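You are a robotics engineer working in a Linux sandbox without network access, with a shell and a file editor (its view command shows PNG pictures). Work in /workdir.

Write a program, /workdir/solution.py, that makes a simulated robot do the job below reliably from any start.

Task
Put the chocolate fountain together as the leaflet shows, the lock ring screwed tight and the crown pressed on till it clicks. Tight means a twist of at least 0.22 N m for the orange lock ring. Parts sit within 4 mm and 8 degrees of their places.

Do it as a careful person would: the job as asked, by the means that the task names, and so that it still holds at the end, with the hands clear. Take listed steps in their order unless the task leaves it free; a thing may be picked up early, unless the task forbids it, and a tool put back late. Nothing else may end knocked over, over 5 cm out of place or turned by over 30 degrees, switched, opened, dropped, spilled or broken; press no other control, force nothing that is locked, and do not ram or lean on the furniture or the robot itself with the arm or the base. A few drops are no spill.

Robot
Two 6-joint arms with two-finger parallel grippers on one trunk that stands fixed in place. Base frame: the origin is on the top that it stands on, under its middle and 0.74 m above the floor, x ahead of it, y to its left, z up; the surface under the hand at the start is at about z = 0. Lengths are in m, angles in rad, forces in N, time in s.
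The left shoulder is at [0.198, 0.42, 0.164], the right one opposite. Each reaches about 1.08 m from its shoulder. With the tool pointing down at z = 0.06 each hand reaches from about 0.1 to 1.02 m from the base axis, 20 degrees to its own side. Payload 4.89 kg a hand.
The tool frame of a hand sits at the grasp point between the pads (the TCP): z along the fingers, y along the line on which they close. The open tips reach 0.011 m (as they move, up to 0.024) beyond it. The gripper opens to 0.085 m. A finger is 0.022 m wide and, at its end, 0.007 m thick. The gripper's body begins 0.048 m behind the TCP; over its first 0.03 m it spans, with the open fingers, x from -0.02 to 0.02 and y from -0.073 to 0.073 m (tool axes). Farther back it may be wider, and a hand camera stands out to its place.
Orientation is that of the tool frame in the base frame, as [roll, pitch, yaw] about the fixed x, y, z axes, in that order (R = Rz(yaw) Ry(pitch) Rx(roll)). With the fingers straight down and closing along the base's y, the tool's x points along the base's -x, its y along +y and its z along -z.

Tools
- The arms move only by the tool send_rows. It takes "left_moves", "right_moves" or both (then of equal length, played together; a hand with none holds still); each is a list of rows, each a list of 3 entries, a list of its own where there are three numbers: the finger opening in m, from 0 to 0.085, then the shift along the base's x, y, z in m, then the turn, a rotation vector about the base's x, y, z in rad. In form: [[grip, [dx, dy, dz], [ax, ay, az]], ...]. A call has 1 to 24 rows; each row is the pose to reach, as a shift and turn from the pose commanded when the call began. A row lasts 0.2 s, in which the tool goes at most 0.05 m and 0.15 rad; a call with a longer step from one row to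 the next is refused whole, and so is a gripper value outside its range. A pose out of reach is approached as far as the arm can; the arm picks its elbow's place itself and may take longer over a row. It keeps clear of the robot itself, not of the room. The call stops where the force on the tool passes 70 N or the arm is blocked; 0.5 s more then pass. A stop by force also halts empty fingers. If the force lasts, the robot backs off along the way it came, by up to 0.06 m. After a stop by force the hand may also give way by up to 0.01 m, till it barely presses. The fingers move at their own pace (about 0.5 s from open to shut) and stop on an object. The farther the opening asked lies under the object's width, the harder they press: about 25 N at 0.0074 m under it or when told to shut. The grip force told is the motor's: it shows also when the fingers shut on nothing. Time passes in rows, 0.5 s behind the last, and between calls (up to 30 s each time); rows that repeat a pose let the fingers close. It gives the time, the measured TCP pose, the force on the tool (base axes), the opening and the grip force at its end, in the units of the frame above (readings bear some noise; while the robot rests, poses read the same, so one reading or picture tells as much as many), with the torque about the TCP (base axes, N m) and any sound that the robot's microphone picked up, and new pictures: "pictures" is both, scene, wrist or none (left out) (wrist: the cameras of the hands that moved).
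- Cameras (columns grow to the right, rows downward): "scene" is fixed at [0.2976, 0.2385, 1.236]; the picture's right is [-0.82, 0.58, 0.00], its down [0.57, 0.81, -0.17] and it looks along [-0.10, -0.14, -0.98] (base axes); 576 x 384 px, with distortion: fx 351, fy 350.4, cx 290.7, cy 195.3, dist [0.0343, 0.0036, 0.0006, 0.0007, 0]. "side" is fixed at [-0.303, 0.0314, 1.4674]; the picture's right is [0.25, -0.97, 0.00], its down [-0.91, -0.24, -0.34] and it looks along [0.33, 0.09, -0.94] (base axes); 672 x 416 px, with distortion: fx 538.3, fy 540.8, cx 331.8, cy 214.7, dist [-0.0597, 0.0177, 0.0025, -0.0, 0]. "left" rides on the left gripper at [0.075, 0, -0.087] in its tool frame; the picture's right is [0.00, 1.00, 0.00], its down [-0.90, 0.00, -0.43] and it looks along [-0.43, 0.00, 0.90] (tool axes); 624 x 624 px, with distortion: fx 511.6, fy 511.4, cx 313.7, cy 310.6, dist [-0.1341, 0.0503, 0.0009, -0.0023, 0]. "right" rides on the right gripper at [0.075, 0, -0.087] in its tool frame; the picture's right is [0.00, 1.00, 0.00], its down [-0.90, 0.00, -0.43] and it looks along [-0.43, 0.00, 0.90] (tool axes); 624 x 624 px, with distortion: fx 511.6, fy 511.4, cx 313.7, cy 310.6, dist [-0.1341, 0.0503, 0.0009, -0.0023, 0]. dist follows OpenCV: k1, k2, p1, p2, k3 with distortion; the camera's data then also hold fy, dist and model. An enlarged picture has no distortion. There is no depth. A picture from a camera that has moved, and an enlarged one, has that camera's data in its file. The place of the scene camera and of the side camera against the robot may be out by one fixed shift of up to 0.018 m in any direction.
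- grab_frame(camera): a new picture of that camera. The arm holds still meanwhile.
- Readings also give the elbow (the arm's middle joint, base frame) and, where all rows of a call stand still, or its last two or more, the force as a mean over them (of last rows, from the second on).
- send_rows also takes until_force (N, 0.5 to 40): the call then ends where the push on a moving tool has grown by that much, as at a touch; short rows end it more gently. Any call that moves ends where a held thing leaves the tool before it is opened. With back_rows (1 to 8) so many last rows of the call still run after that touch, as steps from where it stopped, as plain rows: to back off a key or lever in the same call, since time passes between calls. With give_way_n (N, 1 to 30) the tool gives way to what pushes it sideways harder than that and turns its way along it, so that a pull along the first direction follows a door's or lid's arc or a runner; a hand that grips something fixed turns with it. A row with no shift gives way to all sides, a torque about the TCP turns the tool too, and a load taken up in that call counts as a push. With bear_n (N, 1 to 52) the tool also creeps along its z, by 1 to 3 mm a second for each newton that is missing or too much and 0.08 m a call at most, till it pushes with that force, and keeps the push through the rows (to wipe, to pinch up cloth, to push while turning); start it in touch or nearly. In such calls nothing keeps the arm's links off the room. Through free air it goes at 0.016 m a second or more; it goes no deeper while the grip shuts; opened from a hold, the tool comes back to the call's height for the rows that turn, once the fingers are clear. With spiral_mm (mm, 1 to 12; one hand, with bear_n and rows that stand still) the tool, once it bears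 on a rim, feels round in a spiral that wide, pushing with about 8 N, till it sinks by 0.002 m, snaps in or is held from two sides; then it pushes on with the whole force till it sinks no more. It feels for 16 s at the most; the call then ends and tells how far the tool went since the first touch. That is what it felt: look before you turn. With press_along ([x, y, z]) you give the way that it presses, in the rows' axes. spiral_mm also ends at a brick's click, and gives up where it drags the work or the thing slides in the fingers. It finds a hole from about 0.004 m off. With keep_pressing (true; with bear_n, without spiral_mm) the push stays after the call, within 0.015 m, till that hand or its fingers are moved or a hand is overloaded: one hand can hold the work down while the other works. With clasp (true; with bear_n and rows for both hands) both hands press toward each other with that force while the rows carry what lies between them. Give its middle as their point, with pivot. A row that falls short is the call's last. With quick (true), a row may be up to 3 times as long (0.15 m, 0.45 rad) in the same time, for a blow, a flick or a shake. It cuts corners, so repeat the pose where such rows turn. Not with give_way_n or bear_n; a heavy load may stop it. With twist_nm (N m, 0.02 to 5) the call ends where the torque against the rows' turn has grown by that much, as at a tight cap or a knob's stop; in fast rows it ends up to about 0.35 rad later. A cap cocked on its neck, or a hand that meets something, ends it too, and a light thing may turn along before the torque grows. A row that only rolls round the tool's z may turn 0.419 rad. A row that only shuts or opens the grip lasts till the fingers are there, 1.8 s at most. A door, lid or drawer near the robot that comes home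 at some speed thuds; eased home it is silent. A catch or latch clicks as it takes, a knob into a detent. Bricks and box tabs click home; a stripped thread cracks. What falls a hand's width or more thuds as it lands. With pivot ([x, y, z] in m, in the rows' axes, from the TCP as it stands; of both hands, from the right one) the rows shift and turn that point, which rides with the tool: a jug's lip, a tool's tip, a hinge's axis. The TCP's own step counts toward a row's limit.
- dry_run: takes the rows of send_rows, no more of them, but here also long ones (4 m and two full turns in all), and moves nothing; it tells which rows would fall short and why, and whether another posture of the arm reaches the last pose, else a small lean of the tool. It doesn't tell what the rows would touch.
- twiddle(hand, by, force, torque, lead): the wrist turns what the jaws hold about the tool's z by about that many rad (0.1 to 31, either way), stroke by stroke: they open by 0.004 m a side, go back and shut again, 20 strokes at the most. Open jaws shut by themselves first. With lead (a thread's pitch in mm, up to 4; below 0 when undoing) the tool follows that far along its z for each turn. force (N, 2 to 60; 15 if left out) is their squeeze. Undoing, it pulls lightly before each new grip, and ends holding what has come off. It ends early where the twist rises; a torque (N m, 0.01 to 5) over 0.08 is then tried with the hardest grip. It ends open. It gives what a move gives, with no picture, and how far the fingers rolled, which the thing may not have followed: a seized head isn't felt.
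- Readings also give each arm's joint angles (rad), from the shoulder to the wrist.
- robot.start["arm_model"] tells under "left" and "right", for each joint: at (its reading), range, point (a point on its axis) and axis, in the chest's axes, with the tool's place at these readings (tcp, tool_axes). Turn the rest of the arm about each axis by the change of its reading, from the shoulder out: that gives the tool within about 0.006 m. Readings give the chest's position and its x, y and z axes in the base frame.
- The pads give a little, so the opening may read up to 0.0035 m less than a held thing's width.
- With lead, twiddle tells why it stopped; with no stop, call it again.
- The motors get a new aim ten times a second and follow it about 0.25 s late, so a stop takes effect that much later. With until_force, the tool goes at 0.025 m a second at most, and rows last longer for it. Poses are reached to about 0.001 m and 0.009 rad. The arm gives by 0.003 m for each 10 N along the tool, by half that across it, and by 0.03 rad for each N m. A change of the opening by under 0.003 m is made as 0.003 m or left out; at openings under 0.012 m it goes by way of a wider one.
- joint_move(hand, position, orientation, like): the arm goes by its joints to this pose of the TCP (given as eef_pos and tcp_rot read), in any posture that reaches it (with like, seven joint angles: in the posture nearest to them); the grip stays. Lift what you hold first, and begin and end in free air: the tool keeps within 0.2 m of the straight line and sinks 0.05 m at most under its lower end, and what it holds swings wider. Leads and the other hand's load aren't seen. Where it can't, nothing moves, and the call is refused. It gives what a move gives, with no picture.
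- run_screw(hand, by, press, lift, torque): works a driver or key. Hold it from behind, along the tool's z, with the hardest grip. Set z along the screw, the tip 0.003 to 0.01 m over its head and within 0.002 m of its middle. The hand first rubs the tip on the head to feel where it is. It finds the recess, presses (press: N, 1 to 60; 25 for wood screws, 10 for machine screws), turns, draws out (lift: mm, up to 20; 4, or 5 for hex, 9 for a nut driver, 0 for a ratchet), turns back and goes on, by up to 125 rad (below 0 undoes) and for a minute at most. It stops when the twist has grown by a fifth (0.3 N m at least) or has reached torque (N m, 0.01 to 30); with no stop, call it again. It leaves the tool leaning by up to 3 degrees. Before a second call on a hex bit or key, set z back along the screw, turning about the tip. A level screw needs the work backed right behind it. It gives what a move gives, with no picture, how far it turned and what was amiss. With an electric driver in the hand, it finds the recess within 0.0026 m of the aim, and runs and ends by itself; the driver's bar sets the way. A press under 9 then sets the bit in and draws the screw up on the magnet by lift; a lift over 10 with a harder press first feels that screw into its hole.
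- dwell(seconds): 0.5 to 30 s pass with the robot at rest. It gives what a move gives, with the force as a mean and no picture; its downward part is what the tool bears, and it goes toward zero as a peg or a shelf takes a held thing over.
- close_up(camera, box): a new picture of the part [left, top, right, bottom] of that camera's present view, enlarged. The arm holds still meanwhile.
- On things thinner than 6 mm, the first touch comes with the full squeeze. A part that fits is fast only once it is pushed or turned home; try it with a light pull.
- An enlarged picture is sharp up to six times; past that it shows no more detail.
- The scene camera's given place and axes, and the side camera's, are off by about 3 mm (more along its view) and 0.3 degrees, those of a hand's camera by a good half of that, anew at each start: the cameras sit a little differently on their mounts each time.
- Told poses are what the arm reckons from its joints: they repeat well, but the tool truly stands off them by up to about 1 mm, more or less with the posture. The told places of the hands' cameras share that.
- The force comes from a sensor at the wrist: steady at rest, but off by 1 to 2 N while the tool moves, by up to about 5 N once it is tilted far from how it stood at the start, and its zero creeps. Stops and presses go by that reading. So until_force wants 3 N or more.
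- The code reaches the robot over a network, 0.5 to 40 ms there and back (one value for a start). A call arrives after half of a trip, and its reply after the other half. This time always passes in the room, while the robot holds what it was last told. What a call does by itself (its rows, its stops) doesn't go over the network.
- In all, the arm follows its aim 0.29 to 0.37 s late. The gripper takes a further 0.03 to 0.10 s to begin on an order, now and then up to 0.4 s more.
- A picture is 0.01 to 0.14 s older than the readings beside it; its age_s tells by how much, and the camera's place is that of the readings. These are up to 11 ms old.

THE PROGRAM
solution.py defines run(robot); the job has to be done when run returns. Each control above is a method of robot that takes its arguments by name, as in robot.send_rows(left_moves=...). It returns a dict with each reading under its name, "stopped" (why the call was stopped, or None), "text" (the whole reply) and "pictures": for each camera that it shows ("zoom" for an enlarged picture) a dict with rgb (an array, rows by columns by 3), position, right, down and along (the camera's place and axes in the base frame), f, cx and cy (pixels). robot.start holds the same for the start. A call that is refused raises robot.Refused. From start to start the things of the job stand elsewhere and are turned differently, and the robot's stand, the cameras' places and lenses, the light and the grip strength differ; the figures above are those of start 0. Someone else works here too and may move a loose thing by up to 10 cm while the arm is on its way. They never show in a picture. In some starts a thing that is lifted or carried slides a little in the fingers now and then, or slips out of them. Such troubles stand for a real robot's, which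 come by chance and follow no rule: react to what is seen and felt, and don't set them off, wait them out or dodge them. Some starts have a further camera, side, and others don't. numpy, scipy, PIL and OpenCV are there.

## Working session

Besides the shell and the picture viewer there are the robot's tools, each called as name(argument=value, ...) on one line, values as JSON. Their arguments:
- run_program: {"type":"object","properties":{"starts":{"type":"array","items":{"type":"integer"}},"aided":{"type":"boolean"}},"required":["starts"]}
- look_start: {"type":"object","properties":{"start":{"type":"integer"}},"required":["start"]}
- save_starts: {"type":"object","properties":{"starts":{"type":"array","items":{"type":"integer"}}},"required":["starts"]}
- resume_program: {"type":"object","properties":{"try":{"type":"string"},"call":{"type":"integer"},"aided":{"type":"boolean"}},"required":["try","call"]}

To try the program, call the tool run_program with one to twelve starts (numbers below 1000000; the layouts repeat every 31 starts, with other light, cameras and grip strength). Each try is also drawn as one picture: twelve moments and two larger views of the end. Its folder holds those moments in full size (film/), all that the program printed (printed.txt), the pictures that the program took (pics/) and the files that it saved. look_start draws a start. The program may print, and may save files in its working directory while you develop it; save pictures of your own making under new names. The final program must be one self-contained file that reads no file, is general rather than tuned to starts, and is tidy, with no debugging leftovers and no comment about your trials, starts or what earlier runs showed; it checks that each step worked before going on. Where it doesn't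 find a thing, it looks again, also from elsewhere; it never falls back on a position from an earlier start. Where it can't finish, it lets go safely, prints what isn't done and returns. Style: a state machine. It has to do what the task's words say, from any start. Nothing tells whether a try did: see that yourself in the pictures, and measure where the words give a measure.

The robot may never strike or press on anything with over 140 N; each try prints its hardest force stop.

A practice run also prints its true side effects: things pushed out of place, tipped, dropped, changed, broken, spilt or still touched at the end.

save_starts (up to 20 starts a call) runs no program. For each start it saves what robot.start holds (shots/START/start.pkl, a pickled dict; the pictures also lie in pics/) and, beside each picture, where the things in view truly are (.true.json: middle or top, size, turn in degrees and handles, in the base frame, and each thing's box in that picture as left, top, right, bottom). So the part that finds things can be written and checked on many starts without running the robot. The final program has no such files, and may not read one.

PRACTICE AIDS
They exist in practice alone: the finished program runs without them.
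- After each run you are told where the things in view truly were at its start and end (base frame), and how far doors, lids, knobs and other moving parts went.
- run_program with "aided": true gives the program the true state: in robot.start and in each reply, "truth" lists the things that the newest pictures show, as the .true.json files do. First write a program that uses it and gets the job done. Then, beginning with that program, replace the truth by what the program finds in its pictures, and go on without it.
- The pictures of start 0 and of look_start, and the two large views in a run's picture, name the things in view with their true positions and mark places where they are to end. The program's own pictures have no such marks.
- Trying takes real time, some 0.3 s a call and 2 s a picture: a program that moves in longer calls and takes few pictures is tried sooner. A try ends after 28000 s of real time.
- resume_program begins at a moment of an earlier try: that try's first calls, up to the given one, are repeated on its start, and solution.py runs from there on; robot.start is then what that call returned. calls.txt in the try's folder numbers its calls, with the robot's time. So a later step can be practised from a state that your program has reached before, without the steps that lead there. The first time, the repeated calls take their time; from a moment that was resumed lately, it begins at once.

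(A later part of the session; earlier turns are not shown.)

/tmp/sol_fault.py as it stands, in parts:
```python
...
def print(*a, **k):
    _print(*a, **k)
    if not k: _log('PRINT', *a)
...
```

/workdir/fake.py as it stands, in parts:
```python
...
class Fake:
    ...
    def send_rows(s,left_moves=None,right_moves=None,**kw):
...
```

```bash
cd /workdir && cat src/80_assembly.py
```

```text
# ------------------------------------------------------------------------------------------- the state machine

THREAD_START = 0.083        # the lock ring's foot rests here before it is screwed down
THREAD_PITCH_MM = 3.0
TIGHT = (0.35, 0.28)        # N m, well over the twist that the task asks for; the second if the fingers slip
HOME_PUSH = 35              # N, more than any push fit takes


class Assembly:
    """The job. Each state is a method that does one step, checks it and returns the next state.

    The main round, once for each part after the survey, and followed by finish:
        choose -> approach -> reach -> grasp -> carry -> align -> insert -> inspect -> choose
    A part that has to be stood up or handed over:     grasp -> set_down -> choose
    The lock ring:                                     inspect -> tighten (or loosen) -> inspect
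    A crown that has not clicked:                      inspect -> press -> inspect
    A setback in any state:                            recover -> carry, set_down, inspect, search or choose
    Too many setbacks:                                 give_up
    """

    SETBACKS = 12           # so many are put up with for each part; having to set it down counts as one

    def __init__(self, robot):
        self.robot = robot
        self.shop = Workplace(robot)
        self.part, self.arm, self.plan = BASIN, self.shop.arms[0], None
        self.setbacks, self.jams = Counter(), Counter()
        self.last_seen = None               # the pose in which the part was seen or held last
        self.secured = None                 # how the lock ring or the crown has been made fast, once it has
        self.auger_lean = np.zeros(3)       # how far the top of the fitted auger stands off the axis

    def run(self):
        state = self.survey
        while state is not None:
            state = self.attempt(state)
            if state is not None and self.setbacks[self.part] > self.SETBACKS:
                state = self.give_up()

    def attempt(self, state):
        """Whatever goes wrong counts as a setback, so that the program never ends with a part in the air."""
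        try:
            return state()
        except Exception as setback:
            self.note(setback)
            return self.recover

    def note(self, setback):
        print(f"{self.part.name}: {setback}")
        self.setbacks[self.part] += 1

    # Finding and taking a part

    def survey(self):
        """Look over the whole table for the leaflet and for all parts whose places are not known."""
        self.shop.park_both()
        Search(self.shop).run(self.shop.table.work_area, least=4)
        return self.choose

    def choose(self):
        """Pick the next part, the arm and the grip."""
        shop = self.shop
        if len(shop.fitted) == len(LEAFLET_ORDER):
            return self.finish
        self.part = LEAFLET_ORDER[len(shop.fitted)]
        if self.part not in shop.places or BASE not in shop.places:
            return self.survey
        self.plan = next_plan(shop)
        self.part = self.plan.grip.part
        self.take_over(self.plan.arm)
        return self.approach

    def take_over(self, arm):
        """Make this arm the working one, with the other out of its way."""
        self.shop.park(self.shop.other(arm))
        self.arm = arm
        if not arm.calibrated:
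            calibrate(self.shop, arm)

    def approach(self):
        """Go over the part and measure where it is now."""
        self.arm.grip = self.plan.grip.opening
        self.shop.travel(self.arm, [self.plan.tool.raised(HOVER)])
        self.measure_part(tolerance=0.014)
        return self.reach

    def measure_part(self, tolerance):
        """Look at the part below the hand and aim the grip anew."""
        shop, part, plan = self.shop, self.part, self.plan
        before = self.last_seen = shop.places.pop(part)
        view = shop.look(self.arm)
        match = measure_fitted(shop, view, part) if shop.on_fountain(before) else view.locate_resting(part, before)
        if not match.confirms:
            raise Setback("it is not where it was")
        shop.places[part] = match.pose
        aim = plan.tool
        plan.tool = min(plan.grip.tool_poses(match.pose), key=aim.angle_to)
        if length(plan.tool.p - aim.p) > tolerance:
            raise Setback("it has moved")

    def reach(self):
        """Lower the open fingers round the part, and see that it is still there."""
        arm, plan = self.arm, self.plan
        arm.move([plan.tool.raised(0.06), plan.tool.raised(0.032)], 0.5)
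        if arm.feel(plan.tool, 0.025, 5):
            self.shop.note_bump(arm)
            raise Setback("the fingers met something on their way down")
        self.measure_part(tolerance=0.004)
        return self.grasp

    def grasp(self):
        """Shut the fingers, see by their opening that they hold the part, and lift it."""
        shop, arm, part, plan = self.shop, self.arm, self.part, self.plan
        arm.set_grip(0.0)
        if abs(arm.opening - plan.grip.width) > min(0.004, 0.15 * plan.grip.width):
            raise Setback(f"the fingers shut to {arm.opening / MM:.0f} mm")
        place = self.last_seen = shop.places.pop(part)
        shop.bumps.clear()
        meant = plan.grip.hold.pose
        missed = arm.pose.inward(plan.tool.outward(meant.p)) - meant.p
        arm.hold = replace(plan.grip.hold, pose=meant.shifted([1, 0, 1] * missed))
        way_up = [arm.pose.shifted(shift) for shift in Chooser(shop, part).lift(place)]
        arm.move(way_up[:1], 0.2)
        arm.move(way_up[1:], 0.5)
        return self.carry if plan.spot is None else self.set_down

    def check_hold(self):
        """See that the part is still in the hand and, unless the fingers hide it, how it sits there."""
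        arm = self.arm
        if not arm.grips(self.plan.grip.width):
            raise Setback("it is not in the hand")
        match = measure_hold(arm)
        if match.edges > 0.4:
            arm.hold.pose = arm.pose.relate(match.pose)

    def let_go(self, top):
        """Open the fingers and rise till they are clear above a height."""
        arm = self.arm
        arm.set_grip(self.plan.grip.opening)
        arm.hold = None
        arm.rise(max(0.06, top + 0.05 - arm.pose.p[2]), 0.4)

    def set_down(self):
        """Put the part on a free spot, to take it anew from there."""
        shop, arm, part, spot = self.shop, self.arm, self.part, self.plan.spot
        poses, costs = Chooser(shop, part).put_costs(arm, arm.hold, spot)
        planned = np.array([pose.angle_to(self.plan.put) < 0.13 for pose in poses])
        shop.travel(arm, [pose.raised(HOVER) for pose in arm.handiest(poses, costs - 2 * planned)])
        shop.look(arm)
        self.check_hold()
        high, near, down = (arm.hold.tool_for(spot + height * UP, arm.yaw) for height in (0.04, 0.008, -0.003))
        arm.move([high], 0.4)
        if not arm.feel(near, 0.02, 5):
            arm.feel(down, 0.006, 3)
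        shop.places[part] = Pose(flat(arm.held_pose.p)) if arm.held_pose.stands else arm.held_pose
        self.let_go(part.solid.height)
        self.setbacks[part] += 1
        return self.choose

    # Fitting it

    def carry(self):
        """Bring the part over the fountain, to where the camera sees most of the fountain past it."""
        shop, arm, part = self.shop, self.arm, self.part
        poses, costs = Chooser(shop, part).put_costs(arm, arm.hold)
        rise = part.mouth + 0.02 - part.seat - arm.hold.shortfall()
        solid, place = stacked(shop.fitted).solid, shop.places[BASE]
        for pose in arm.handiest(poses, costs)[:8]:
            above = pose.raised(rise)
            points = place.outward(solid.outline(place.inward(above.carry(arm.mount).p), 16)[0])
            ahead = np.cross(pose.R[:, 1], UP)
            stands = [above.shifted(way * ahead + side * pose.R[:, 1] + lift * UP)
                      for way in np.arange(-0.1, 0.125, 0.01) for side in (0, -0.04, 0.04) for lift in (0, 0.03)]
            shares = shop.visible_shares(arm, stands, points, np.exp((points[:, 2] - solid.height) / 0.04))
            merits = shares + (shares > 0) - [2 * length(stand.p - above.p) for stand in stands]
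            path = shop.path(arm, stands[merits.argmax()])
            if path:
                arm.move(path)
                return self.align
        raise Setback("there is no way to the fountain")

    def align(self):
        """Measure both the part in the hand and the fountain in one picture, so that its errors cancel."""
        view = self.shop.look(self.arm)
        self.check_hold()
        sight_fountain(self.shop, view, self.shop.fitted)
        return self.insert

    def insert(self):
        """Lower the part along the fountain's axis till it sits."""
        shop, arm, part = self.shop, self.arm, self.part
        yaw, axis = arm.yaw, shop.places[BASE].p
        seat = (THREAD_START if part is RING else part.seat) + arm.hold.shortfall()
        entry = axis + self.auger_lean * (part is COLUMN)

        def at(height, over):
            return arm.hold.tool_for(over + height * UP, yaw)

        arm.move([at(max(arm.held_pose.p[2], part.mouth + 0.012), entry), at(part.mouth + 0.008, entry)], 0.3)
        arm.sounds = ""
        way = [at(part.mouth - 0.012, entry), at(part.mouth - 0.04, axis)] if part is COLUMN else []
        stuck = any(arm.feel(pose, 0.02, 5) for pose in way + [at(seat + 0.005, axis)])
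        slack = {RING: 0.004, CROWN: 0.006}.get(part, 0.009)
        if stuck and self.jams[part] and arm.held_pose.p[2] > seat + slack:
            arm.stand(3, bear_n=8, spiral_mm=4, press_along=[0, 0, -1])
            axis = flat(arm.held_pose.p)
            stuck = arm.held_pose.p[2] > seat + 0.006 and arm.feel(at(seat + 0.005, axis), 0.02, 5)
        if not stuck:
            arm.feel(at(seat - (3 if part is CROWN else 1.2) * MM, axis), 0.006, 12 if part is CROWN else 4)
        short = arm.held_pose.p[2] - seat
        if short > slack:
            self.jams[part] += 1
            raise Setback(f"it stuck {short / MM:.0f} mm above its seat")
        self.secured = "clicked home" if part is CROWN and "snap" in arm.sounds else None
        self.last_seen = arm.held_pose
        self.let_go(max(part.mouth, seat + part.solid.height))
        return self.inspect

    def upright_over_fountain(self, height, opening):
        """Bring a hand that points straight down over the fountain: the one with more room to turn there."""
        shop = self.shop
        poses = [Pose(shop.places[BASE].p + height * UP, tool_axes(yaw)) for yaw in YAWS]
        shop.choose_berths()
        room = {}
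        for arm in shop.arms:
            planner = shop.planner(arm, [BASE], opening=opening, other_parked=True)
            joints = arm.kinematics.solve_poses(poses)
            room[arm] = np.where(planner.barred(arm.joints, joints), -1.0, np.minimum(planner.clearance(joints), 0.01))
        self.take_over(max(shop.arms, key=lambda arm: np.maximum(room[arm], -0.03).mean() + 0.002 * (arm is self.arm)))
        arm = self.arm
        arm.grip = opening
        wrist = np.abs(arm.kinematics.solve_poses(poses)[:, 5])
        shop.travel(arm, [poses[i].raised(0.06) for i in np.argsort(wrist) if room[arm][i] > 0])

    def turn_ring(self, way, torque):
        """Screw the lock ring down (way 1) or up (way -1). Tells why the turning ended."""
        shop = self.shop
        grip = Grip.standing(RING, 0.0)
        self.upright_over_fountain(THREAD_START + grip.tool.p[2], grip.opening)
        arm = self.arm
        ring = measure_fitted(shop, shop.look(arm), RING)
        if not ring.confirms:
            raise Setback("it is not on the neck")
        tool = Pose(shop.places[BASE].p + (ring.pose.p[2] + grip.tool.p[2]) * UP, tool_axes(arm.yaw))
        arm.move([tool.raised(0.02)], 0.4)
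        if arm.feel(tool, 0.02, 6):
            raise Setback("the fingers do not get down round it")
        arm.reply = self.robot.twiddle(hand=arm.name, by=20 * way, force=25, torque=torque, lead=THREAD_PITCH_MM * way)
        stopped = arm.reply["stopped"] or "no stop was felt"
        self.let_go(RING.mouth)
        return stopped

    def tighten(self):
        """Screw the lock ring down till the twist has risen to the wanted torque."""
        torque = TIGHT[self.jams["thread"] > 1]
        stopped = self.turn_ring(1, torque)
        if "rose to the torque asked for" not in stopped:
            self.jams["thread"] += 1
            raise Setback(f"it is not tight: {stopped}")
        self.secured = f"screwed tight with {torque} N m"
        return self.inspect

    def loosen(self):
        """Back off a ring that has gone tight above its seat, to start it anew."""
        self.note("it is tight above its seat")
        self.turn_ring(-1, 2 * TIGHT[0])
        self.secured = None
        return self.inspect

    def press(self):
        """Push the crown with the fingertips on its rim, till it clicks or is felt to be home already."""
        opening = 2 * (CROWN.solid.radius - 4.5 * MM)
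        height = CROWN.seat + CROWN.solid.height + fingertip(opening)
        self.upright_over_fountain(height, opening)
        arm = self.arm
        sight_fountain(self.shop, self.shop.look(arm), LEAFLET_ORDER)
        tool = Pose(self.shop.places[BASE].p + height * UP, tool_axes(arm.yaw))
        arm.move([tool.raised(0.015)], 0.3)
        arm.sounds = ""
        home = any(arm.feel(tool.raised(-depth), 0.008, HOME_PUSH) or "snap" in arm.sounds for depth in (0.004, 0.02))
        arm.move([tool.raised(0.06)], 0.4)
        if not home:
            raise Setback("it was not under the fingertips")
        self.secured = "clicked home" if "snap" in arm.sounds else f"pushed home with {HOME_PUSH} N"
        return self.inspect

    def inspect(self):
        """See from the side whether the part sits in its place."""
        shop, part = self.shop, self.part
        astray = None
        for view in side_views(shop, self.arm, part):
            match = measure_fitted(shop, view, part)
            if not match.confirms:
                continue
            rise = match.pose.p[2] - part.seat
            if part is RING and not self.secured and match.pose.p[2] < THREAD_START + 0.003:
                return self.tighten
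            if part is CROWN and not self.secured and match.pose.lean < 0.2:
                return self.press
            if abs(rise) < 0.0035 and match.pose.lean < (0.125 if part is AUGER else 0.08):
                print(f"{part.name}: {self.secured or 'fitted'}, {rise / MM:+.1f} mm from its seat, "
                      f"leaning by {np.degrees(match.pose.lean):.1f} degrees")
                if part is AUGER:
                    self.auger_lean = flat(match.pose.axis) * part.solid.height
                shop.fitted.append(part)
                self.secured = self.last_seen = None
                return self.choose
            astray = match.pose
        if astray is None:
            self.note("it is not on the fountain")
            return self.search
        if part is RING and self.secured:
            return self.loosen
        shop.places[part], self.secured = astray, None
        raise Setback("it does not sit in its place")

    # Setbacks and endings

    def search(self):
        """Look for a part that is missing, first round where it was last."""
        table = self.shop.table
        near = length(table.points - flat(self.last_seen.p)) < 0.14 + self.part.solid.radius
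        Search(self.shop).run(near + 0.02 * table.work_area, least=1)
        return self.choose

    def recover(self):
        """Get the hand clear after a setback, and pick the job up again."""
        shop, arm, part = self.shop, self.arm, self.part
        if arm.hold is not None and arm.grips(self.plan.grip.width):
            arm.rise(max(part.mouth + 0.02 - arm.held_pose.p[2], 0.01), 0.3)
            return self.carry if self.plan.spot is None else self.set_down
        if arm.hold is not None:
            self.last_seen, arm.hold = arm.held_pose, None
            shop.fallen.add(part)
        if self.plan is not None:
            arm.set_grip(max(arm.grip, self.plan.grip.opening))
        if arm.pose.p[2] < 0.3:
            arm.rise(HOVER, 0.4)
        if part in shop.places or BASE not in shop.places or self.last_seen is None:
            return self.choose
        return self.inspect if length(flat(self.last_seen.p - shop.places[BASE].p)) < 0.11 else self.search

    def finish(self):
        """Look at the whole fountain once more, and get the hands clear."""
        shop = self.shop
        whole = any(sight_fountain(shop, view, shop.fitted) for view in side_views(shop, self.arm, MEDIUM_TIER))
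        shop.park_both()
        print("The fountain is put together." if whole else "All parts are on, but the last look does not confirm it.")

    def give_up(self):
        """Put down what is held, get the hands clear, and tell what is not done."""
        for step in (self.recover, self.put_back, self.put_down_here, self.shop.park_both):
            self.attempt(step)
        left = [part.name for part in LEAFLET_ORDER if part not in self.shop.fitted]
        print("Not done: " + (", ".join(left) or "the last look at the fountain"))

    def put_back(self):
        """Set a held part down where it stood, or else on a free spot."""
        if self.arm.hold is not None:
            origin, spots = self.last_seen, Chooser(self.shop, self.part).free_spots(self.part.solid.radius)
            stood_loose = origin.stands and not self.shop.on_fountain(origin)
            self.plan.spot = origin.p if stood_loose or not len(spots) else spots[0]
            self.set_down()

    def put_down_here(self):
        """Lower a part that is still held till it touches, and let go."""
        arm = self.arm
        if arm.hold is not None:
            arm.feel(arm.pose.raised(-arm.held_pose.p[2]), 0.02, 4)
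            self.let_go(arm.held_pose.p[2] + self.part.solid.height)


def run(robot):
    Assembly(robot).run()
```

```bash
cd /workdir && cat src/40_arm.py; cat src/10_parts.py; cat dev_log.py dev_fault.py; ls runs | tail -20
```

```text
# ------------------------------------------------------------------------------------------------------ an arm

class Setback(Exception):
    """A step did not go as meant."""


class FellShort(Setback):
    """An arm did not get to where it was sent."""


@dataclass
class Hold:
    """A part between the fingers."""
    part: Part
    pose: Pose                  # its pose in the tool frame
    rest: Pose                  # the pose in which it is to be put down, were that at the origin

    def spheres(self):
        """Spheres (x, y, z, radius) that cover the part, in the tool frame."""
        solid = self.part.solid
        if solid.slender:
            radius = solid.radius
            centres = np.linspace(radius, solid.height - radius, 9)[:, None] * UP
        else:
            radius = solid.height / 2
            centres = (solid.radius - 0.7 * radius) * circle(16) + radius * UP
        return np.column_stack([self.pose.outward(centres), np.full(len(centres), radius)])

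    def tool_for(self, foot, yaw):
        """The tool pose, with this heading, that holds the part as it would rest on a point."""
        tool = self.rest.carry(self.pose.inverse)
        return Pose(foot, turn((yaw - np.arctan2(-tool.R[0, 1], tool.R[1, 1])) * UP)).carry(tool)

    def shortfall(self):
        """How far above its seat a tier has to be let go, lest the hand meet the top of the column."""
        if self.part.mouth < COLUMN.seat + COLUMN.solid.height - MM:
            return 0.0
        outline = np.concatenate(np.linspace(UNDERSIDE[:-1], UNDERSIDE[1:], 30))
        points = self.pose.inward(np.insert(outline, 1, 0.0, axis=1))
        lowest = points[length(points[:, :2]) < 0.016, 2].min(initial=1.0)
        return max(self.part.mouth + 3 * MM - lowest - self.part.seat, 0.0)


def camera_of(picture):
    axes = np.stack([picture["right"], picture["down"], picture["along"]], axis=1)
    return Pose(np.array(picture["position"], float), Rotation.from_matrix(axes).as_matrix())


class Arm:
    """One arm with its fingers and its camera."""

    ROW_SHIFT, ROW_TURN, ROW_TIME, ROWS = 0.043, 0.125, 0.2, 24
    COARSE = 4                  # masks are worked out for every so many pixels

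    def __init__(self, robot, name):
        self.robot, self.name = robot, name
        self.reply = robot.start
        self.kinematics = Kinematics(robot.start["arm_model"][name])
        self.grip = FULL_OPENING
        self.hold = None
        self.sounds = ""
        self.shunned = []           # postures that it has failed to get to
        picture = robot.start["pictures"][name]
        self.lens = Lens(picture)
        self.mount = self.pose.relate(camera_of(picture))
        self.calibrated = False
        rows, columns = np.mgrid[tuple(slice(self.COARSE / 2 - 0.5, size, self.COARSE) for size in self.lens.shape)]
        self.rays = self.lens.rays(np.column_stack([columns.ravel(), rows.ravel()])).reshape(*rows.shape, 3)

    def read(self, what):
        return np.array(self.reply[f"{self.name}_{what}"], float)

    @property
    def pose(self):
        return Pose(self.read("eef_pos"), Rotation.from_euler("xyz", self.read("tcp_rot")).as_matrix())

    @property
    def joints(self):
        return Kinematics.six(self.read("joint angles"))

    @property
    def opening(self):
        return float(np.clip(self.read("grip_width"), 0, FULL_OPENING))

    @property
    def yaw(self):
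        across = self.pose.R[:, 1]
        return np.arctan2(-across[0], across[1])

    @property
    def held_pose(self):
        return self.pose.carry(self.hold.pose)

    def grips(self, width):
        """Is something of this width between the shut fingers?"""
        return self.opening > width - 0.005

    def way_to(self, pose):
        """How far the joint that turns most has to turn to reach the pose."""
        return np.abs(self.kinematics.solve_poses([pose]) - self.joints).max()

    def handiest(self, poses, costs):
        """The poses of finite cost, the cheap and near ones first."""
        costs = costs + 0.06 * np.nan_to_num(np.abs(self.kinematics.solve_poses(poses) - self.joints)).sum(axis=1)
        return [poses[i] for i in np.argsort(costs) if costs[i] < np.inf]

    def send(self, rows, **options):
        """Send a row for each of these tool poses. Tells why the call was stopped, if it was."""
        start = self.pose
        moves = [[self.grip, np.round(row.p - start.p, 5).tolist(), np.round(rotvec_of(row.R @ start.R.T), 5).tolist()]
                 for row in rows]
        self.reply = self.robot.send_rows(**{f"{self.name}_moves": moves}, **options)
        self.sounds += str(self.reply.get("heard") or "")
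        return self.reply["stopped"]

    def stand(self, rows, **options):
        return self.send([self.pose] * rows, **options)

        self.grip = float(np.clip(opening, 0, FULL_OPENING))
        self.stand(2)

    def calls_along(self, poses, pace):
        """The rows of each call on the way through the poses. Each call starts and ends gently."""
        poses = [self.pose] + poses
        places = np.array([pose.p for pose in poses])
        axes = Rotation.from_matrix([pose.R for pose in poses])
        legs = np.maximum(length(np.diff(places, axis=0)) / self.ROW_SHIFT,
                          (axes[1:] * axes[:-1].inv()).magnitude() / self.ROW_TURN)
        gone = np.r_[0, np.cumsum(legs / pace + 1e-6)]
        ends = np.linspace(0, gone[-1], int(gone[-1] / (self.ROWS - 4)) + 2)
        for begin, end in zip(ends, ends[1:]):
            count = int(end - begin) + (3 if end - begin > 0.5 else 1)
            speeds = np.minimum(np.minimum(np.arange(1, count + 1), np.arange(count, 0, -1)), 2)
            marks = np.minimum(begin + (end - begin) * np.cumsum(speeds) / speeds.sum(), end)
            spots = np.column_stack([np.interp(marks, gone, places[:, i]) for i in range(3)])
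            yield [Pose(*row) for row in zip(spots, Slerp(gone, axes)(marks).as_matrix())]

    def follow(self, poses, pace=1.0, **options):
        """Go through the poses in turn. Tells why it was stopped, if it was."""
        way = [self.pose]
        for rows in self.calls_along(poses, pace):
            stopped = self.send(rows, **options)
            if stopped:
                return stopped
            way += rows
            if length(self.pose.p - rows[-1].p) > 0.008 or self.pose.angle_to(rows[-1]) > 0.05:
                self.retreat(way)
                raise FellShort(f"the {self.name} arm fell short of its aim")
        return None

    def retreat(self, way):
        """Remember where on its way the arm could not go on, and go back a little."""
        here = np.argmin([length(pose.p - self.pose.p) + 0.3 * pose.angle_to(self.pose) for pose in way])
        onward = np.nan_to_num(self.kinematics.solve_poses(way[:here + 4][-1:])[0] - self.joints)
        self.shunned.append(self.joints + Planner.SHUN * unit(onward))
        for rows in self.calls_along(way[max(here - 2, 0):here + 1][::-1], 0.5):
            self.send(rows)

    def move(self, poses, pace=1.0):
        """Follow poses through free air."""
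        stopped = self.follow(poses, pace)
        if stopped:
            raise Setback(f"the {self.name} arm was stopped: {stopped}")

    def rise(self, height, pace):
        """Go straight up by a height, or as far as the arm gets."""
        poses = [self.pose.raised(rise) for rise in np.linspace(0, height, 11)[1:]]
        reachable = np.isfinite(self.kinematics.solve_poses(poses)[:, 0]).cumprod().sum()
        if reachable:
            with suppress(FellShort):
                self.move(poses[:reachable], pace)

    def feel(self, pose, speed, force):
        """Go slowly to a pose, or till a touch. Tells whether there was one."""
        stopped = self.follow([pose], speed * self.ROW_TIME / self.ROW_SHIFT, until_force=force)
        if stopped and "as was asked" not in stopped:
            raise Setback(f"the {self.name} arm was stopped: {stopped}")
        return bool(stopped)

    def unshaded(self):
        """The mask of those pixels that neither the fingers nor what they hold can hide."""
        shade = np.zeros(self.lens.shape, np.uint8)
        for corners in finger_blocks(self.opening):
            pixels = self.lens.project(self.mount.inward(corners))
            cv2.fillConvexPoly(shade, cv2.convexHull(np.round(pixels).astype(np.int32)), 1)
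        shade[[0, -1]] = shade[:, [0, -1]] = 1
        return cv2.dilate(shade, np.ones((7, 7))) == 0

    def enlarged(self, coarse_mask):
        """A mask over the camera's rays as one over its pixels, with a margin."""
        mask = cv2.dilate(coarse_mask.reshape(self.rays.shape[:2]).astype(np.uint8), np.ones((3, 3)))
        return cv2.resize(mask, self.lens.shape[::-1], interpolation=cv2.INTER_NEAREST) > 0

    def past_load(self):
        """The mask of those pixels that look past, or through the bore of, the part in the hand."""
        if self.hold is None:
            return np.ones(self.lens.shape, bool)
        camera = self.hold.pose.relate(self.mount)
        far = camera.outward(0.4 * self.rays.reshape(-1, 3))
        pieces = [self.hold.part.solid.blocks(camera.p, piece) for piece in np.array_split(far, 12)]
        return ~self.enlarged(np.concatenate(pieces))

    def view(self, clear):
        """The picture of the last reply."""
        return View(self.lens, self.pose.carry(self.mount), self.reply["pictures"][self.name]["rgb"], clear)

    def gazing(self, point, distance, yaw, slant):
        """The tool pose from which the camera looks at a point, slanting forward from the vertical."""
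        axes = tool_axes(yaw, slant - GAZE)
        return Pose(point - distance * tool_axes(yaw, slant)[:, 2] - axes @ self.mount.p, axes)


# --------------------------------------------------------------------------------------------------- the parts

class Solid:
    """A solid of revolution round z. Each profile is a closed, anticlockwise row of (radius, height) in m."""

    GRAIN = 0.2 * MM
    CREASE = np.cos(np.radians(24))
    MIDDLE = 0.45

    def __init__(self, profiles, ripple=0.0):
        """The ripple tells how far the real shape strays from a round one."""
        self.profiles, self.ripple = profiles, ripple
        self.corners = np.vstack(profiles)
        self.runs = np.vstack([np.roll(profile, -1, axis=0) - profile for profile in profiles])
        self.normals = unit(self.runs[:, ::-1] * [1, -1])
        runs_before = np.vstack([profile - np.roll(profile, 1, axis=0) for profile in profiles])
        self.normals_before = unit(runs_before[:, ::-1] * [1, -1])
        self.radius, self.height = self.corners.max(axis=0)
        self.raster = np.zeros((int(self.height / self.GRAIN) + 4, int(self.radius / self.GRAIN) + 4), np.uint8)
        for profile in profiles:
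            cv2.fillPoly(self.raster, [np.round(profile / self.GRAIN + [0, 1]).astype(np.int32)], 1)

    @property
    def slender(self):
        return self.height > 2 * self.radius

    def widest(self, low, high):
        """Its greatest radius between two heights."""
        rows = self.raster[max(int(low / self.GRAIN), 0):int(high / self.GRAIN) + 2]
        return np.flatnonzero(rows.any(axis=0)).max() * self.GRAIN

    @cached_property
    def steps(self):
        """Radii and heights of a few cylinders, standing on its foot, that cover it."""
        levels = np.array([0, 0.25, 0.45, 0.6, 1]) * self.height
        return list({self.widest(low, self.height): high for low, high in zip(levels, levels[1:])}.items())

    def middle(self, pose):
        """Where its centre of mass is, roughly."""
        return pose.outward(self.MIDDLE * self.height * UP)

    def _middle_height(self, dip):
        return ((self.corners - [0, self.MIDDLE * self.height]) @ [np.cos(dip), np.sin(dip)]).max()

    @cached_property
    def dip(self):
        """How steeply its axis runs down toward its top when it lies on its side."""
        return min(np.radians(np.arange(-15, 15, 0.1)), key=self._middle_height)

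    def tipped(self, heading, dip):
        """Its pose on the table with its middle over the origin, and its axis dipping toward the heading."""
        axis = np.cos(dip) * heading - np.sin(dip) * UP
        return Pose.along(self._middle_height(dip) * UP - self.MIDDLE * self.height * axis, axis)

    def lying(self, heading):
        return self.tipped(heading, self.dip)

    @property
    def upside_down(self):
        return Pose(self.height * UP, turn([0, np.pi, 0]))

    def blocks(self, eye, points):
        """Does the solid lie between the eye and each of the points? All are in the solid's own axes."""
        middle = self.height / 2 * UP
        ball = np.hypot(self.radius, self.height / 2)
        rays = unit(eye - points)
        nearest = dot(middle - points, rays)
        first = np.maximum(nearest - ball, 0.0)
        steps = np.minimum(first[:, None] + np.arange(0, 2 * ball, 0.8 * MM), length(eye - points)[:, None])
        x, y, z = (points[:, [i]] + steps * rays[:, [i]] for i in range(3))
        rows = np.clip(z / self.GRAIN + 1.5, 0, self.raster.shape[0] - 1).astype(int)
        columns = np.minimum(np.hypot(x, y) / self.GRAIN + 0.5, self.raster.shape[1] - 1).astype(int)
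        return self.raster[rows, columns].any(axis=1)

    def _round_samples(self, eye, spots, count):
        """Points round the circles through (radius, height) spots: the spots' indices and the outward ways."""
        counts = (count * np.sqrt(spots[:, 0] / 0.02)).astype(int) // 2 * 2
        facing = turn(np.arctan2(eye[1], eye[0]) * UP)
        return np.repeat(np.arange(len(spots)), counts), np.vstack([circle(n) for n in counts]) @ facing.T

    @staticmethod
    def _in_space(pairs, outward):
        return pairs[:, :1] * outward + pairs[:, 1:] * UP

    def outline(self, eye, count):
        """Points and tangents of the edges that show from the eye, about count of them round a 20 mm circle."""
        index, outward = self._round_samples(eye, self.corners, count)
        points = self._in_space(self.corners[index], outward)
        after, before = (self._in_space(normals[index], outward) for normals in (self.normals, self.normals_before))
        lit = [dot(normal, eye - points) > 0 for normal in (after, before)]
        shows = (lit[0] != lit[1]) | (lit[0] & (dot(after, before) < self.CREASE))
        creases = points[shows], np.cross(UP, outward[shows]), unit(after + before)[shows]

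        counts = np.round(length(self.runs) * count / 0.126).astype(int) * (np.abs(self.normals[:, 0]) > 0.3)
        index = np.repeat(np.arange(len(counts)), counts)
        share = np.concatenate([(np.arange(n) + 0.5) / max(n, 1) for n in counts])
        spots = self.corners[index] + share[:, None] * self.runs[index]
        slope = self.normals[index, 1] / self.normals[index, 0]
        cosine = (spots[:, 0] - slope * (eye[2] - spots[:, 1])) / (length(eye[:2]) + 1e-9)
        grazed = np.tile(np.flatnonzero(np.abs(cosine) < 0.97), 2)
        angle = np.arctan2(eye[1], eye[0]) + np.arccos(cosine[grazed]) * np.repeat([1, -1], len(grazed) // 2)
        outward = np.stack([np.cos(angle), np.sin(angle), 0 * angle], axis=1)
        limbs = [self._in_space(pairs, outward)
                 for pairs in (spots[grazed], unit(self.runs)[index[grazed]], self.normals[index[grazed]])]

        points, tangents, normals = (np.vstack(both) for both in zip(creases, limbs))
        free = ~self.blocks(eye, points + 0.5 * MM * normals)
        return points[free], tangents[free]

    def surface(self, eye):
        """Points on the faces that show from the eye."""
        counts = np.round(length(self.runs) / (5 * MM) + 0.15).astype(int)
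        face = np.repeat(np.arange(len(counts)), counts)
        share = np.concatenate([(np.arange(n) + 0.5) / max(n, 1) for n in counts])
        spots = self.corners[face] + share[:, None] * self.runs[face]
        index, outward = self._round_samples(eye, spots, 14)
        points, normals = (self._in_space(pairs[index], outward) for pairs in (spots, self.normals[face]))
        facing = dot(normals, unit(eye - points)) > 0.35
        return points[facing][~self.blocks(eye, (points + 0.5 * MM * normals)[facing])]


class Screw(Solid):
    """A core with thin flights round it. Seen along the axis, they fill its outline; from the side, the core shows."""

    def __init__(self, envelope, core, flights):
        """The flights run between two heights."""
        super().__init__([envelope])
        self.core, self.flights = Solid([core]), flights

    def outline(self, eye, count):
        """Where the flights make the outline ragged, it is given fewer points."""
        pieces = []
        for (points, tangents), filled in ((super().outline(eye, count), True), (self.core.outline(eye, count), False)):
            steepness = np.abs(unit(eye - points)[:, 2])
            ragged = (steepness < 0.75) & (np.searchsorted(self.flights, points[:, 2]) == 1)
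            shows = ((steepness > 0.5) == filled) & (~ragged | (np.arange(len(points)) % 3 == 0))
            pieces.append((points[shows], tangents[shows]))
        return tuple(np.vstack(both) for both in zip(*pieces))

    def surface(self, eye):
        return self.core.surface(eye)


@dataclass(eq=False)
class Part:
    """A part of the fountain. Heights are counted from its own foot, except for seat."""
    name: str
    colour: str
    solid: Solid
    seat: float                 # the height of its foot above the table once it is fitted
    grip_width: float = 0.0
    grip_low: float = 0.0       # the fingertips go down to here
    mouth: float = 0.0          # the height of its foot above the table when it first meets the fountain

    @property
    def floors(self):
        """The heights at which it can stand when loose."""
        return {AUGER: [BLOCK_FLOOR], COLUMN: [0.0, BLOCK_FLOOR]}.get(self, [0.0])

    @property
    def tumbles(self):
        """The poses at the origin in which a small part can come to rest after a fall, other than upright."""
        poses = [self.solid.lying(heading) for heading in circle(16)]
        return {RING: poses[:8], CROWN: poses + [self.solid.upside_down]}.get(self, [])


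def make_part(name, colour, profile, *sizes, ripple=0.0):
    """A part from figures in mm."""
    return Part(name, colour, Solid([np.array(profile, float) * MM], ripple * MM), *(size * MM for size in sizes))


def tier_profile(bore, skirt, top):
    """A collar with a domed skirt round it."""
    collar, dome = bore + 4.7, top - 14
    curve = [(collar + (skirt - collar) * share, dome * (1 - share ** 2.7)) for share in np.linspace(1, 0, 9)]
    lining = [(r - 1.5, z - 1.5) for r, z in curve[-2:0:-1]] + [(skirt - 2, 0)]
    return curve + [(collar, top - 0.6), (collar - 0.6, top), (bore, top), (bore, top - 16.5)] + lining


BASE = make_part("base", "dark", [
    (0, 0), (74.8, 0), (71.8, 49.8), (20, 55), (20, 90.8), (18.9, 92), (17.3, 92), (16.4, 91), (16.4, 72), (5.4, 72),
    (5.4, 58), (0, 58)], 0)
BASIN = make_part("basin", "steel", [
    (21, 0), (76, 0), (85, 31.1), (82.8, 31.1), (76.6, 6.2), (24, 2), (24, 22), (20.4, 22)], 55, 48, 8, 92)
RING = make_part("lock ring", "orange", [(20.4, 0), (26.5, 0), (26.5, 14), (20.4, 14)], 77, 53.7, 2.5, 92)
AUGER = Part("auger", "white", Screw(
    MM * np.array([(0, 0), (4, 0), (4, 25), (7.9, 33), (7.9, 122), (5, 129), (5, 150.5), (0, 150.5)]),
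    MM * np.array([(0, 0), (4, 0), (4, 130), (5, 130), (5, 150.5), (0, 150.5)]),
    MM * np.array([25, 129])), *MM * np.array([58, 10, 133, 92]))
COLUMN = make_part("column", "steel", [
    (8.5, 0), (15.8, 0), (16, 20), (21, 20), (21, 48), (18, 51), (18, 80), (15, 83), (15, 108), (12, 111), (12, 132),
    (10.8, 132.3), (10, 142), (8.5, 142)], 72, 23.5, 112, 209)
LARGE_TIER = make_part("large tier", "steel", tier_profile(18.3, 65.8, 36), 103.3, 45.6, 24, 214)
MEDIUM_TIER = make_part("medium tier", "steel", tier_profile(15.3, 52.9, 33), 138, 39.6, 21, 214)
SMALL_TIER = make_part("small tier", "steel", tier_profile(12.3, 40.8, 30), 169, 33.6, 18, 214)
CROWN = make_part("crown", "purple", [
    (11, 0), (15.9, 0), (15.6, 11), (20.4, 24), (18.4, 24), (12.6, 12), (10.9, 8)], 204, 41.3, 3, 214, ripple=0.7)

BLOCK_FLOOR = 6 * MM        # the floor of the drying block's holes
LEAFLET_ORDER = [BASE, BASIN, RING, AUGER, COLUMN, LARGE_TIER, MEDIUM_TIER, SMALL_TIER, CROWN]


def stacked(parts):
    """The fountain that parts make when they sit in their places."""
    solid = Solid([profile + [0, part.seat] for part in parts for profile in part.solid.profiles])
    return Part("fountain", parts[:2][-1].colour, solid, 0.0)


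# ======== dev hooks
import time as _time, pickle as _pickle, traceback as _tb
np.set_printoptions(suppress=True)
_LOG = open('log.txt', 'w')
def _log(*a): print(*a, file=_LOG, flush=True)
_print = print
def print(*a, **k):
    _print(*a, **k)
    if not k: _log('PRINT', *a)
_NAMES={'fountain base':'base','fountain basin':'basin','orange lock ring':'lock ring','white auger':'auger','fountain column':'column','large tier':'large tier','medium tier':'medium tier','small tier':'small tier','purple crown':'crown'}
class Logged:
    def __init__(s, robot):
        s._r = robot; s.start = robot.start; s.Refused = robot.Refused; s.n = 0; s.truth = {}; s.t = 0
    def __getattr__(s, name):
        f = getattr(s._r, name)
        def call(**kw):
            o = f(**kw); s.n += 1; s.t = o.get('time', s.t)
            h = kw.get('hand') or ('left' if 'left_moves' in kw else 'right')
            rows = kw.get(h + '_moves')
            odd = {k: v for k, v in o.items() if k not in ('text', 'pictures', 'truth', 'time', 'stopped') and not k.startswith(('left_', 'right_', 'chest', 'stopped')) and 'joints allow' not in k and 'hardest press' not in k}
            opts = {k: v for k, v in kw.items() if not k.endswith('_moves')}
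            line = f"  {s.n} t={o.get('time')} {'' if rows else name} {h[0]}{len(rows) if rows else ''} {[round(rows[-1][0]*1000), [round(x*1000,1) for x in rows[-1][1]]] if rows else ''} {opts or ''}"
            if h + '_eef_pos' in o:
                line += f" -> {[round(x*1000,1) for x in o[h+'_eef_pos']]} {o[h+'_tcp_rot']} F{o[h+'_ft_force']} M{o[h+'_moment']} w{o[h+'_grip_width']} g{o[h+'_grip_force']}"
            _log(line.replace(', ', ','), str(o.get('stopped') or '')[:110], odd or '')
            if any('lean' in k or 'ram' in k for k in odd): _print('!!', s.n, odd)
            if any('reach' in k or 'short' in k or 'lean' in k for k in odd): _log('   !!', s.n, odd, o.get(h + '_joint angles'))
            if o.get('truth') and o.get('pictures'): s.truth = {_NAMES.get(t['name'], t['name']): t for t in o['truth']}
            return o
        return call
_R = [None]; _FITS = []
def _wrap_state(name):
    f = getattr(Assembly, name)
    def g(self):
        c0 = _time.process_time()
        extra = ''
        if name == 'approach': extra = f"{self.plan.arm.name} tilt {np.degrees(np.arctan2(self.plan.grip.tool.axis[0], -self.plan.grip.tool.axis[2])):.0f} gap {self.plan.grip.gap} at {self.plan.tool.p.round(3)} spot {self.plan.spot}"
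        _log(f'== {name} {self.part.name} t={_R[0].t} call={_R[0].n} cpu={c0:.0f}', extra)
        return f(self)
    g.__name__ = name
    setattr(Assembly, name, g)
for _n in 'survey choose approach reach grasp set_down carry align insert tighten press inspect recover finish give_up search loosen'.split():
    if hasattr(Assembly, _n): _wrap_state(_n)
def _logfit(who, self, solid, colour, m, ref):
    name = next((p.name for p in LEAFLET_ORDER if p.solid is solid), 'fountain')
    mid = m.pose.outward(solid.height / 2 * UP); t = _R[0].truth.get('base' if name == 'fountain' else name)
    err = '' if t is None else f"true_err {(((m.pose.p if name == 'fountain' else mid) - np.array(t['centre']) * [1, 1, name != 'fountain']) * 1000).round(1)} tilt {t['tilt']}"
    _log(f"   fit#{len(_FITS)} {who} {name} e={m.edges:.2f} c={m.colour:.2f} d={m.doubt * 1000:.2f} p={(m.pose.p * 1000).round(1)} moved={((m.pose.p - ref.p) * 1000).round(1)} lean={np.degrees(m.pose.lean):.1f}", err)
    _FITS.append(dict(who=who, name=name, profiles=solid.profiles, colour=colour, pose=(m.pose.p, m.pose.R), first=(ref.p, ref.R), camera=(self.camera.p, self.camera.R),
        lens=dict(f=self.lens.focal[0], fy=self.lens.focal[1], cx=self.lens.centre[0], cy=self.lens.centre[1], dist=self.lens.distortion),
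        jpg=cv2.imencode('.jpg', self.rgb, [cv2.IMWRITE_JPEG_QUALITY, 97])[1], clear=np.packbits(self.clear), truth=t, call=_R[0].n))
    return m
_lr = View.locate_resting
def _lr2(self, part, pose):
    import sys
    m = _lr(self, part, pose)
    if 'collect' in (sys._getframe(1).f_code.co_name, sys._getframe(2).f_code.co_name): return m
    return _logfit('locate_resting', self, part.solid, part.colour, m, pose)
View.locate_resting = _lr2
_mh = measure_hold
def measure_hold(arm): return _logfit('measure_hold', arm.view(arm.unshaded()), arm.hold.part.solid, arm.hold.part.colour, _mh(arm), arm.held_pose)
_mf = measure_fitted
def measure_fitted(shop, view, part):
    ref = shop.places[BASE].raised(part.seat); return _logfit('measure_fitted', view, part.solid, part.colour, _mf(shop, view, part), ref)
_mfo = match_fountain
def match_fountain(shop, view, parts, shifts):
    ref = shop.places[BASE]; f = stacked(parts); return _logfit('match_fountain', view, f.solid, f.colour, _mfo(shop, view, parts, shifts), ref)
_run_search = Search.run
def _run_search2(self, *a, **k):
    try: _run_search(self, *a, **k)
    finally: _log('   places', {p.name: (q.p * 1000).round().astype(int).tolist() for p, q in self.shop.places.items()}, 'leaflet', self.shop.leaflet and (self.shop.leaflet.p.round(2), self.shop.leaflet.R[:2, 0].round(2)), 'bounds', self.shop.bounds.round(2).tolist())
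Search.run = _run_search2
_cal = calibrate
def calibrate(shop, arm):
    m0 = arm.mount; _cal(shop, arm); d = m0.relate(arm.mount)
    _log('   calibrated', arm.name, (d.p * 1000).round(2), (rotvec_of(d.R) * 1000).round(1), (arm.mount.p * 1000).round(1), 'base', (shop.places[BASE].p * 1000).round(1))
_run = run
def run(robot):
    _R[0] = Logged(robot)
    try: _run(_R[0])
    except Exception: _log(_tb.format_exc()); raise
    finally:
        _log(f'== end t={_R[0].t} calls={_R[0].n} cpu={_time.process_time():.0f}'); _pickle.dump(_FITS, open('fits.pkl', 'wb'))


# ======== fault injection (dev only)
_FA = {}
def _once(key):
    if key in _FA.get('todo', ()): _FA['todo'].remove(key); _print('INJECT', key, 'call', _R[0].n); return True
_grasp = Assembly.grasp
def _grasp2(self):
    nxt = _grasp(self); arm, part, rng = self.arm, self.part, _FA['rng']
    if _once('drop ' + part.name):
        shop = self.shop; here = arm.held_pose.p; ch = Chooser(shop, part)
        spots = ch.free_spots(0.05); spot = spots[np.argmin(length(spots - flat(here)))]
        lo, hi = {AUGER: (0.1, 0.3), COLUMN: (0.1, 0.4), CROWN: (0.8, 1.2), RING: (0.9, 1.2)}.get(part, (0, 0.1))
        goals = []
        for _ in range(200):
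            tool = arm.hold.tool_for(np.zeros(3), rng.uniform(0, 6.3)); R = turn(rng.choice([-1, 1]) * rng.uniform(lo, hi) * tool.R[:, 1])
            goals.append(Pose(spot + rng.uniform(.06, .14) * UP, R).carry(tool))
        goals = [g for g, c in zip(goals, shop.planner(arm).clearance_of(goals)) if c > 0.01][:10]
        try: shop.travel(arm, goals)
        except Setback: _print('no way to drop'); return nxt
        arm.set_grip(self.plan.grip.opening); arm.stand(3); arm.set_grip(0)
        raise Setback('injected slip')
    return nxt
_grasp2.__name__ = 'grasp'; Assembly.grasp = _grasp2
_feel = Arm.feel
def _feel2(self, pose, speed, force):
    if force == 12 and _once('no click'): return True
    return _feel(self, pose, speed, force)
Arm.feel = _feel2
_insert = Assembly.insert
def _insert2(self):
    if _once('off ' + self.part.name):
        self.shop.places[BASE] = self.shop.places[BASE].shifted(3.5 * MM * circle(7)[_FA['rng'].integers(7)])
    return _insert(self)
_insert2.__name__ = 'insert'; Assembly.insert = _insert2
_inspect = Assembly.inspect
def _inspect2(self):
    part = self.part; nxt = _inspect(self)
    if part in self.shop.fitted:
        if part is RING and _once('loosen'): self.shop.fitted.pop(); self.secured = True; self.last_seen = self.shop.places[BASE]; return self.loosen
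        if _once('astray ' + part.name):
            self.shop.fitted.pop(); self.shop.places[part] = self.last_seen = self.shop.places[BASE].raised(part.seat); raise Setback('injected astray')
    return nxt
_inspect2.__name__ = 'inspect'; Assembly.inspect = _inspect2
_run2 = run
def run(robot):
    _FA['rng'] = rng = np.random.default_rng(int(robot.start['pictures']['left']['rgb'].sum()))
    _FA['todo'] = FAULTS(rng); _print(_FA['todo']); _run2(robot)
029_start639
029_start640
029_start641
029_start642
030_start638
031_start23
031_start24
031_start25
031_start27
031_start28
031_start30
032_start17
032_start20
032_start25
032_start6
033_start25
034_start25
035_start25
036_start6
037_start640
```

```bash
cd /workdir && for r in 035_start25 036_start6 037_start640; do echo == $r; cat runs/$r/printed.txt | cut -c1-700; head -3 runs/$r/calls.txt | cut -c1-200; grep -n twiddle runs/$r/calls.txt | cut -c1-200; done; grep -n twiddle runs/029_start640/calls.txt runs/032_start6/calls.txt runs/032_start25/calls.txt | cut -c1-200
```

```text
== 035_start25
base 80.0 ring 8.0 rel 72.0
run down 243.9 12.06 7 the twist at the wrist rose to the torque asked for [0.3097, 0.1279, 0.1012] -0.021 base 80.0 ring 5.0 rel 75.0
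zero 0.0 grip 32.0 0.07
[0.06, 0.2, 0.39, 0.2, 0.1, 0.63, 0.49, 0.61] 253.6 [-1.8, 0.9, 5.2] [0.3094, 0.1279, 0.101] None
[0.16, -0.04, 0.0] [0.3095, 0.1279, 0.1009] base 80.0 ring -3.0 rel 83.0
1 3.2 s send_rows
2 7.1 s send_rows
3 12.4 s send_rows
67:67 243.9 s twiddle
== 036_start6
base -103.0 ring 177.0 rel 80.0
run down 247.6 12.06 7 the twist at the wrist rose to the torque asked for [0.354, 0.1937, 0.0986] -0.052 base -103.0 ring 172.0 rel 85.0
zero 0.0 grip 22.5 0.06
[0.03, 0.43, 0.39, 0.51] 253.2 [-1.3, 0.0, 5.2] [0.354, 0.1938, 0.0986] None
[-0.01, -0.02, 0.02] [0.354, 0.1938, 0.0985] base -103.0 ring 169.0 rel 88.0
1 3.4 s send_rows
2 7.3 s send_rows
3 11.5 s send_rows
66:66 247.6 s twiddle
== 037_start640
base -37.0 ring -118.0 rel 81.0
run down 247.3 12.409 7 the twist at the wrist rose to the torque asked for [0.2973, 0.0552, 0.0999] -0.223 base -42.0 ring -132.0 rel 90.0
zero 0.0 grip 43.8 -0.42
[0.03, 0.35, 0.55, 0.58, 0.28, 0.74, 0.98, 0.18, 0.62, 0.7, 0.5] 259.4 [2.4, -2.0, 0.0] [0.2967, 0.0549, 0.0986] None
[0.03, -0.06, 0.0] [0.2967, 0.0548, 0.0983] base -46.0 ring -140.0 rel 94.0
1 4.0 s send_rows
2 6.7 s send_rows
3 11.0 s send_rows
64:64 247.3 s twiddle
runs/029_start640/calls.txt:63:63 244.4 s twiddle
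runs/032_start6/calls.txt:65:65 243.5 s twiddle
runs/032_start25/calls.txt:66:66 243.8 s twiddle
runs/032_start25/calls.txt:77:77 284.7 s twiddle
```

```bash
cd /workdir && cat > solution.py <<'EOF'
import numpy as np
def run(robot):
    s=robot.start
    h='left' if abs(s['left_eef_pos'][2]-0.105)<0.01 else 'right'
    Z=[0,0,0]
    def rows(r,**k): return robot.send_rows(**{h+'_moves':r},**k)
    def rel(g):
        o=rows([[g,Z,Z]],pictures='wrist');t={t['name']:t.get('yaw') for t in o['truth']}
        return f"base {t.get('fountain base')} ring {t.get('orange lock ring')} rel {(t['fountain base']-t['orange lock ring'])%360}"
    print(rel(0.078))
    o=robot.twiddle(hand=h,by=20,force=15,torque=0.06,lead=3.0);print('run down',o['time'],o['fingers rolled'],o['strokes'],o['stopped'],o[h+'_eef_pos'],o[h+'_joint angles'][-1],rel(0.066))
    G=0.0497
    zero=o[h+'_moment'][2];o=rows([[G,Z,Z]]*2);print('zero',zero,'grip',o[h+'_grip_force'],o[h+'_grip_width'],o[h+'_moment'][2])
    M=[]
    for i in range(30):
        o=rows([[G,Z,[0,0,-0.02]]],bear_n=8);M.append(round(o[h+'_moment'][2]-zero,2))
        if len(M)>2 and min(M[-3:])>0.33: break
    print(M,o['time'],o[h+'_ft_force'],o[h+'_eef_pos'],o['stopped'])
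    o=rows([[0.07,Z,Z]]*2);print(o[h+'_moment'],o[h+'_eef_pos'],rel(0.07))
EOF
```

```text
(no output)
```

resume_program(try="029_start640", call=62, aided=true)

```text
start 640: the program ran to its end; ended at 256 s after 9 calls; force stops 0; side effects: none; picture: runs/038_start640/film.png
truly, at the start (base frame, m): fountain base middle [0.298, 0.054, 0.046], turned -37.0 degrees; fountain basin middle [0.276, 0.299, 0.016], turned 164.0 degrees; white auger middle [0.491, -0.076, 0.082], turned -85.0 degrees; fountain column middle [0.427, -0.191, 0.071], turned -57.0 degrees; large tier middle [0.276, -0.148, 0.018], turned -77.0 degrees; medium tier middle [0.399, -0.348, 0.017], turned 10.0 degrees; small tier middle [0.197, -0.291, 0.015], turned -85.0 degrees; orange lock ring middle [0.382, 0.502, 0.007], turned -43.0 degrees; purple crown middle [0.519, 0.205, 0.012], turned -148.0 degrees; leaflet middle [0.671, -0.078, 0.133], turned -96.0 degrees; drying block middle [0.487, -0.04, 0.015], turned -85.0 degrees; milk pan middle [0.68, -0.51, 0.049], turned -90.0 degrees
truly, at the end (base frame, m): fountain base middle [0.297, 0.055, 0.046], turned -41.0 degrees; fountain basin middle [0.297, 0.055, 0.071], turned 115.0 degrees; white auger middle [0.491, -0.076, 0.082], turned -85.0 degrees; fountain column middle [0.427, -0.191, 0.071], turned -57.0 degrees; large tier middle [0.276, -0.148, 0.018], turned -77.0 degrees; medium tier middle [0.399, -0.348, 0.017], turned 10.0 degrees; small tier middle [0.197, -0.291, 0.015], turned -85.0 degrees; orange lock ring middle [0.297, 0.055, 0.084], turned -130.0 degrees; purple crown middle [0.519, 0.205, 0.012], turned -148.0 degrees; drying block middle [0.487, -0.04, 0.015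], turned -85.0 degrees; leaflet middle [0.671, -0.078, 0.133], turned -96.0 degrees
base -37.0 ring -118.0 rel 81.0
run down 247.7 12.409 7 the twist at the wrist rose to the torque asked for [0.2976, 0.0541, 0.0989] -0.195 base -41.0 ring -130.0 rel 89.0
zero 0.01 grip 16.9 0.0533 0.2
[0.35, 0.42, 0.43] 252.6 [-1.1, 0.1, 8.0] [0.2984, 0.0535, 0.0986] None
[0.03, 0.01, 0.0] [0.2983, 0.0536, 0.0985] base -41.0 ring -130.0 rel 89.0
```

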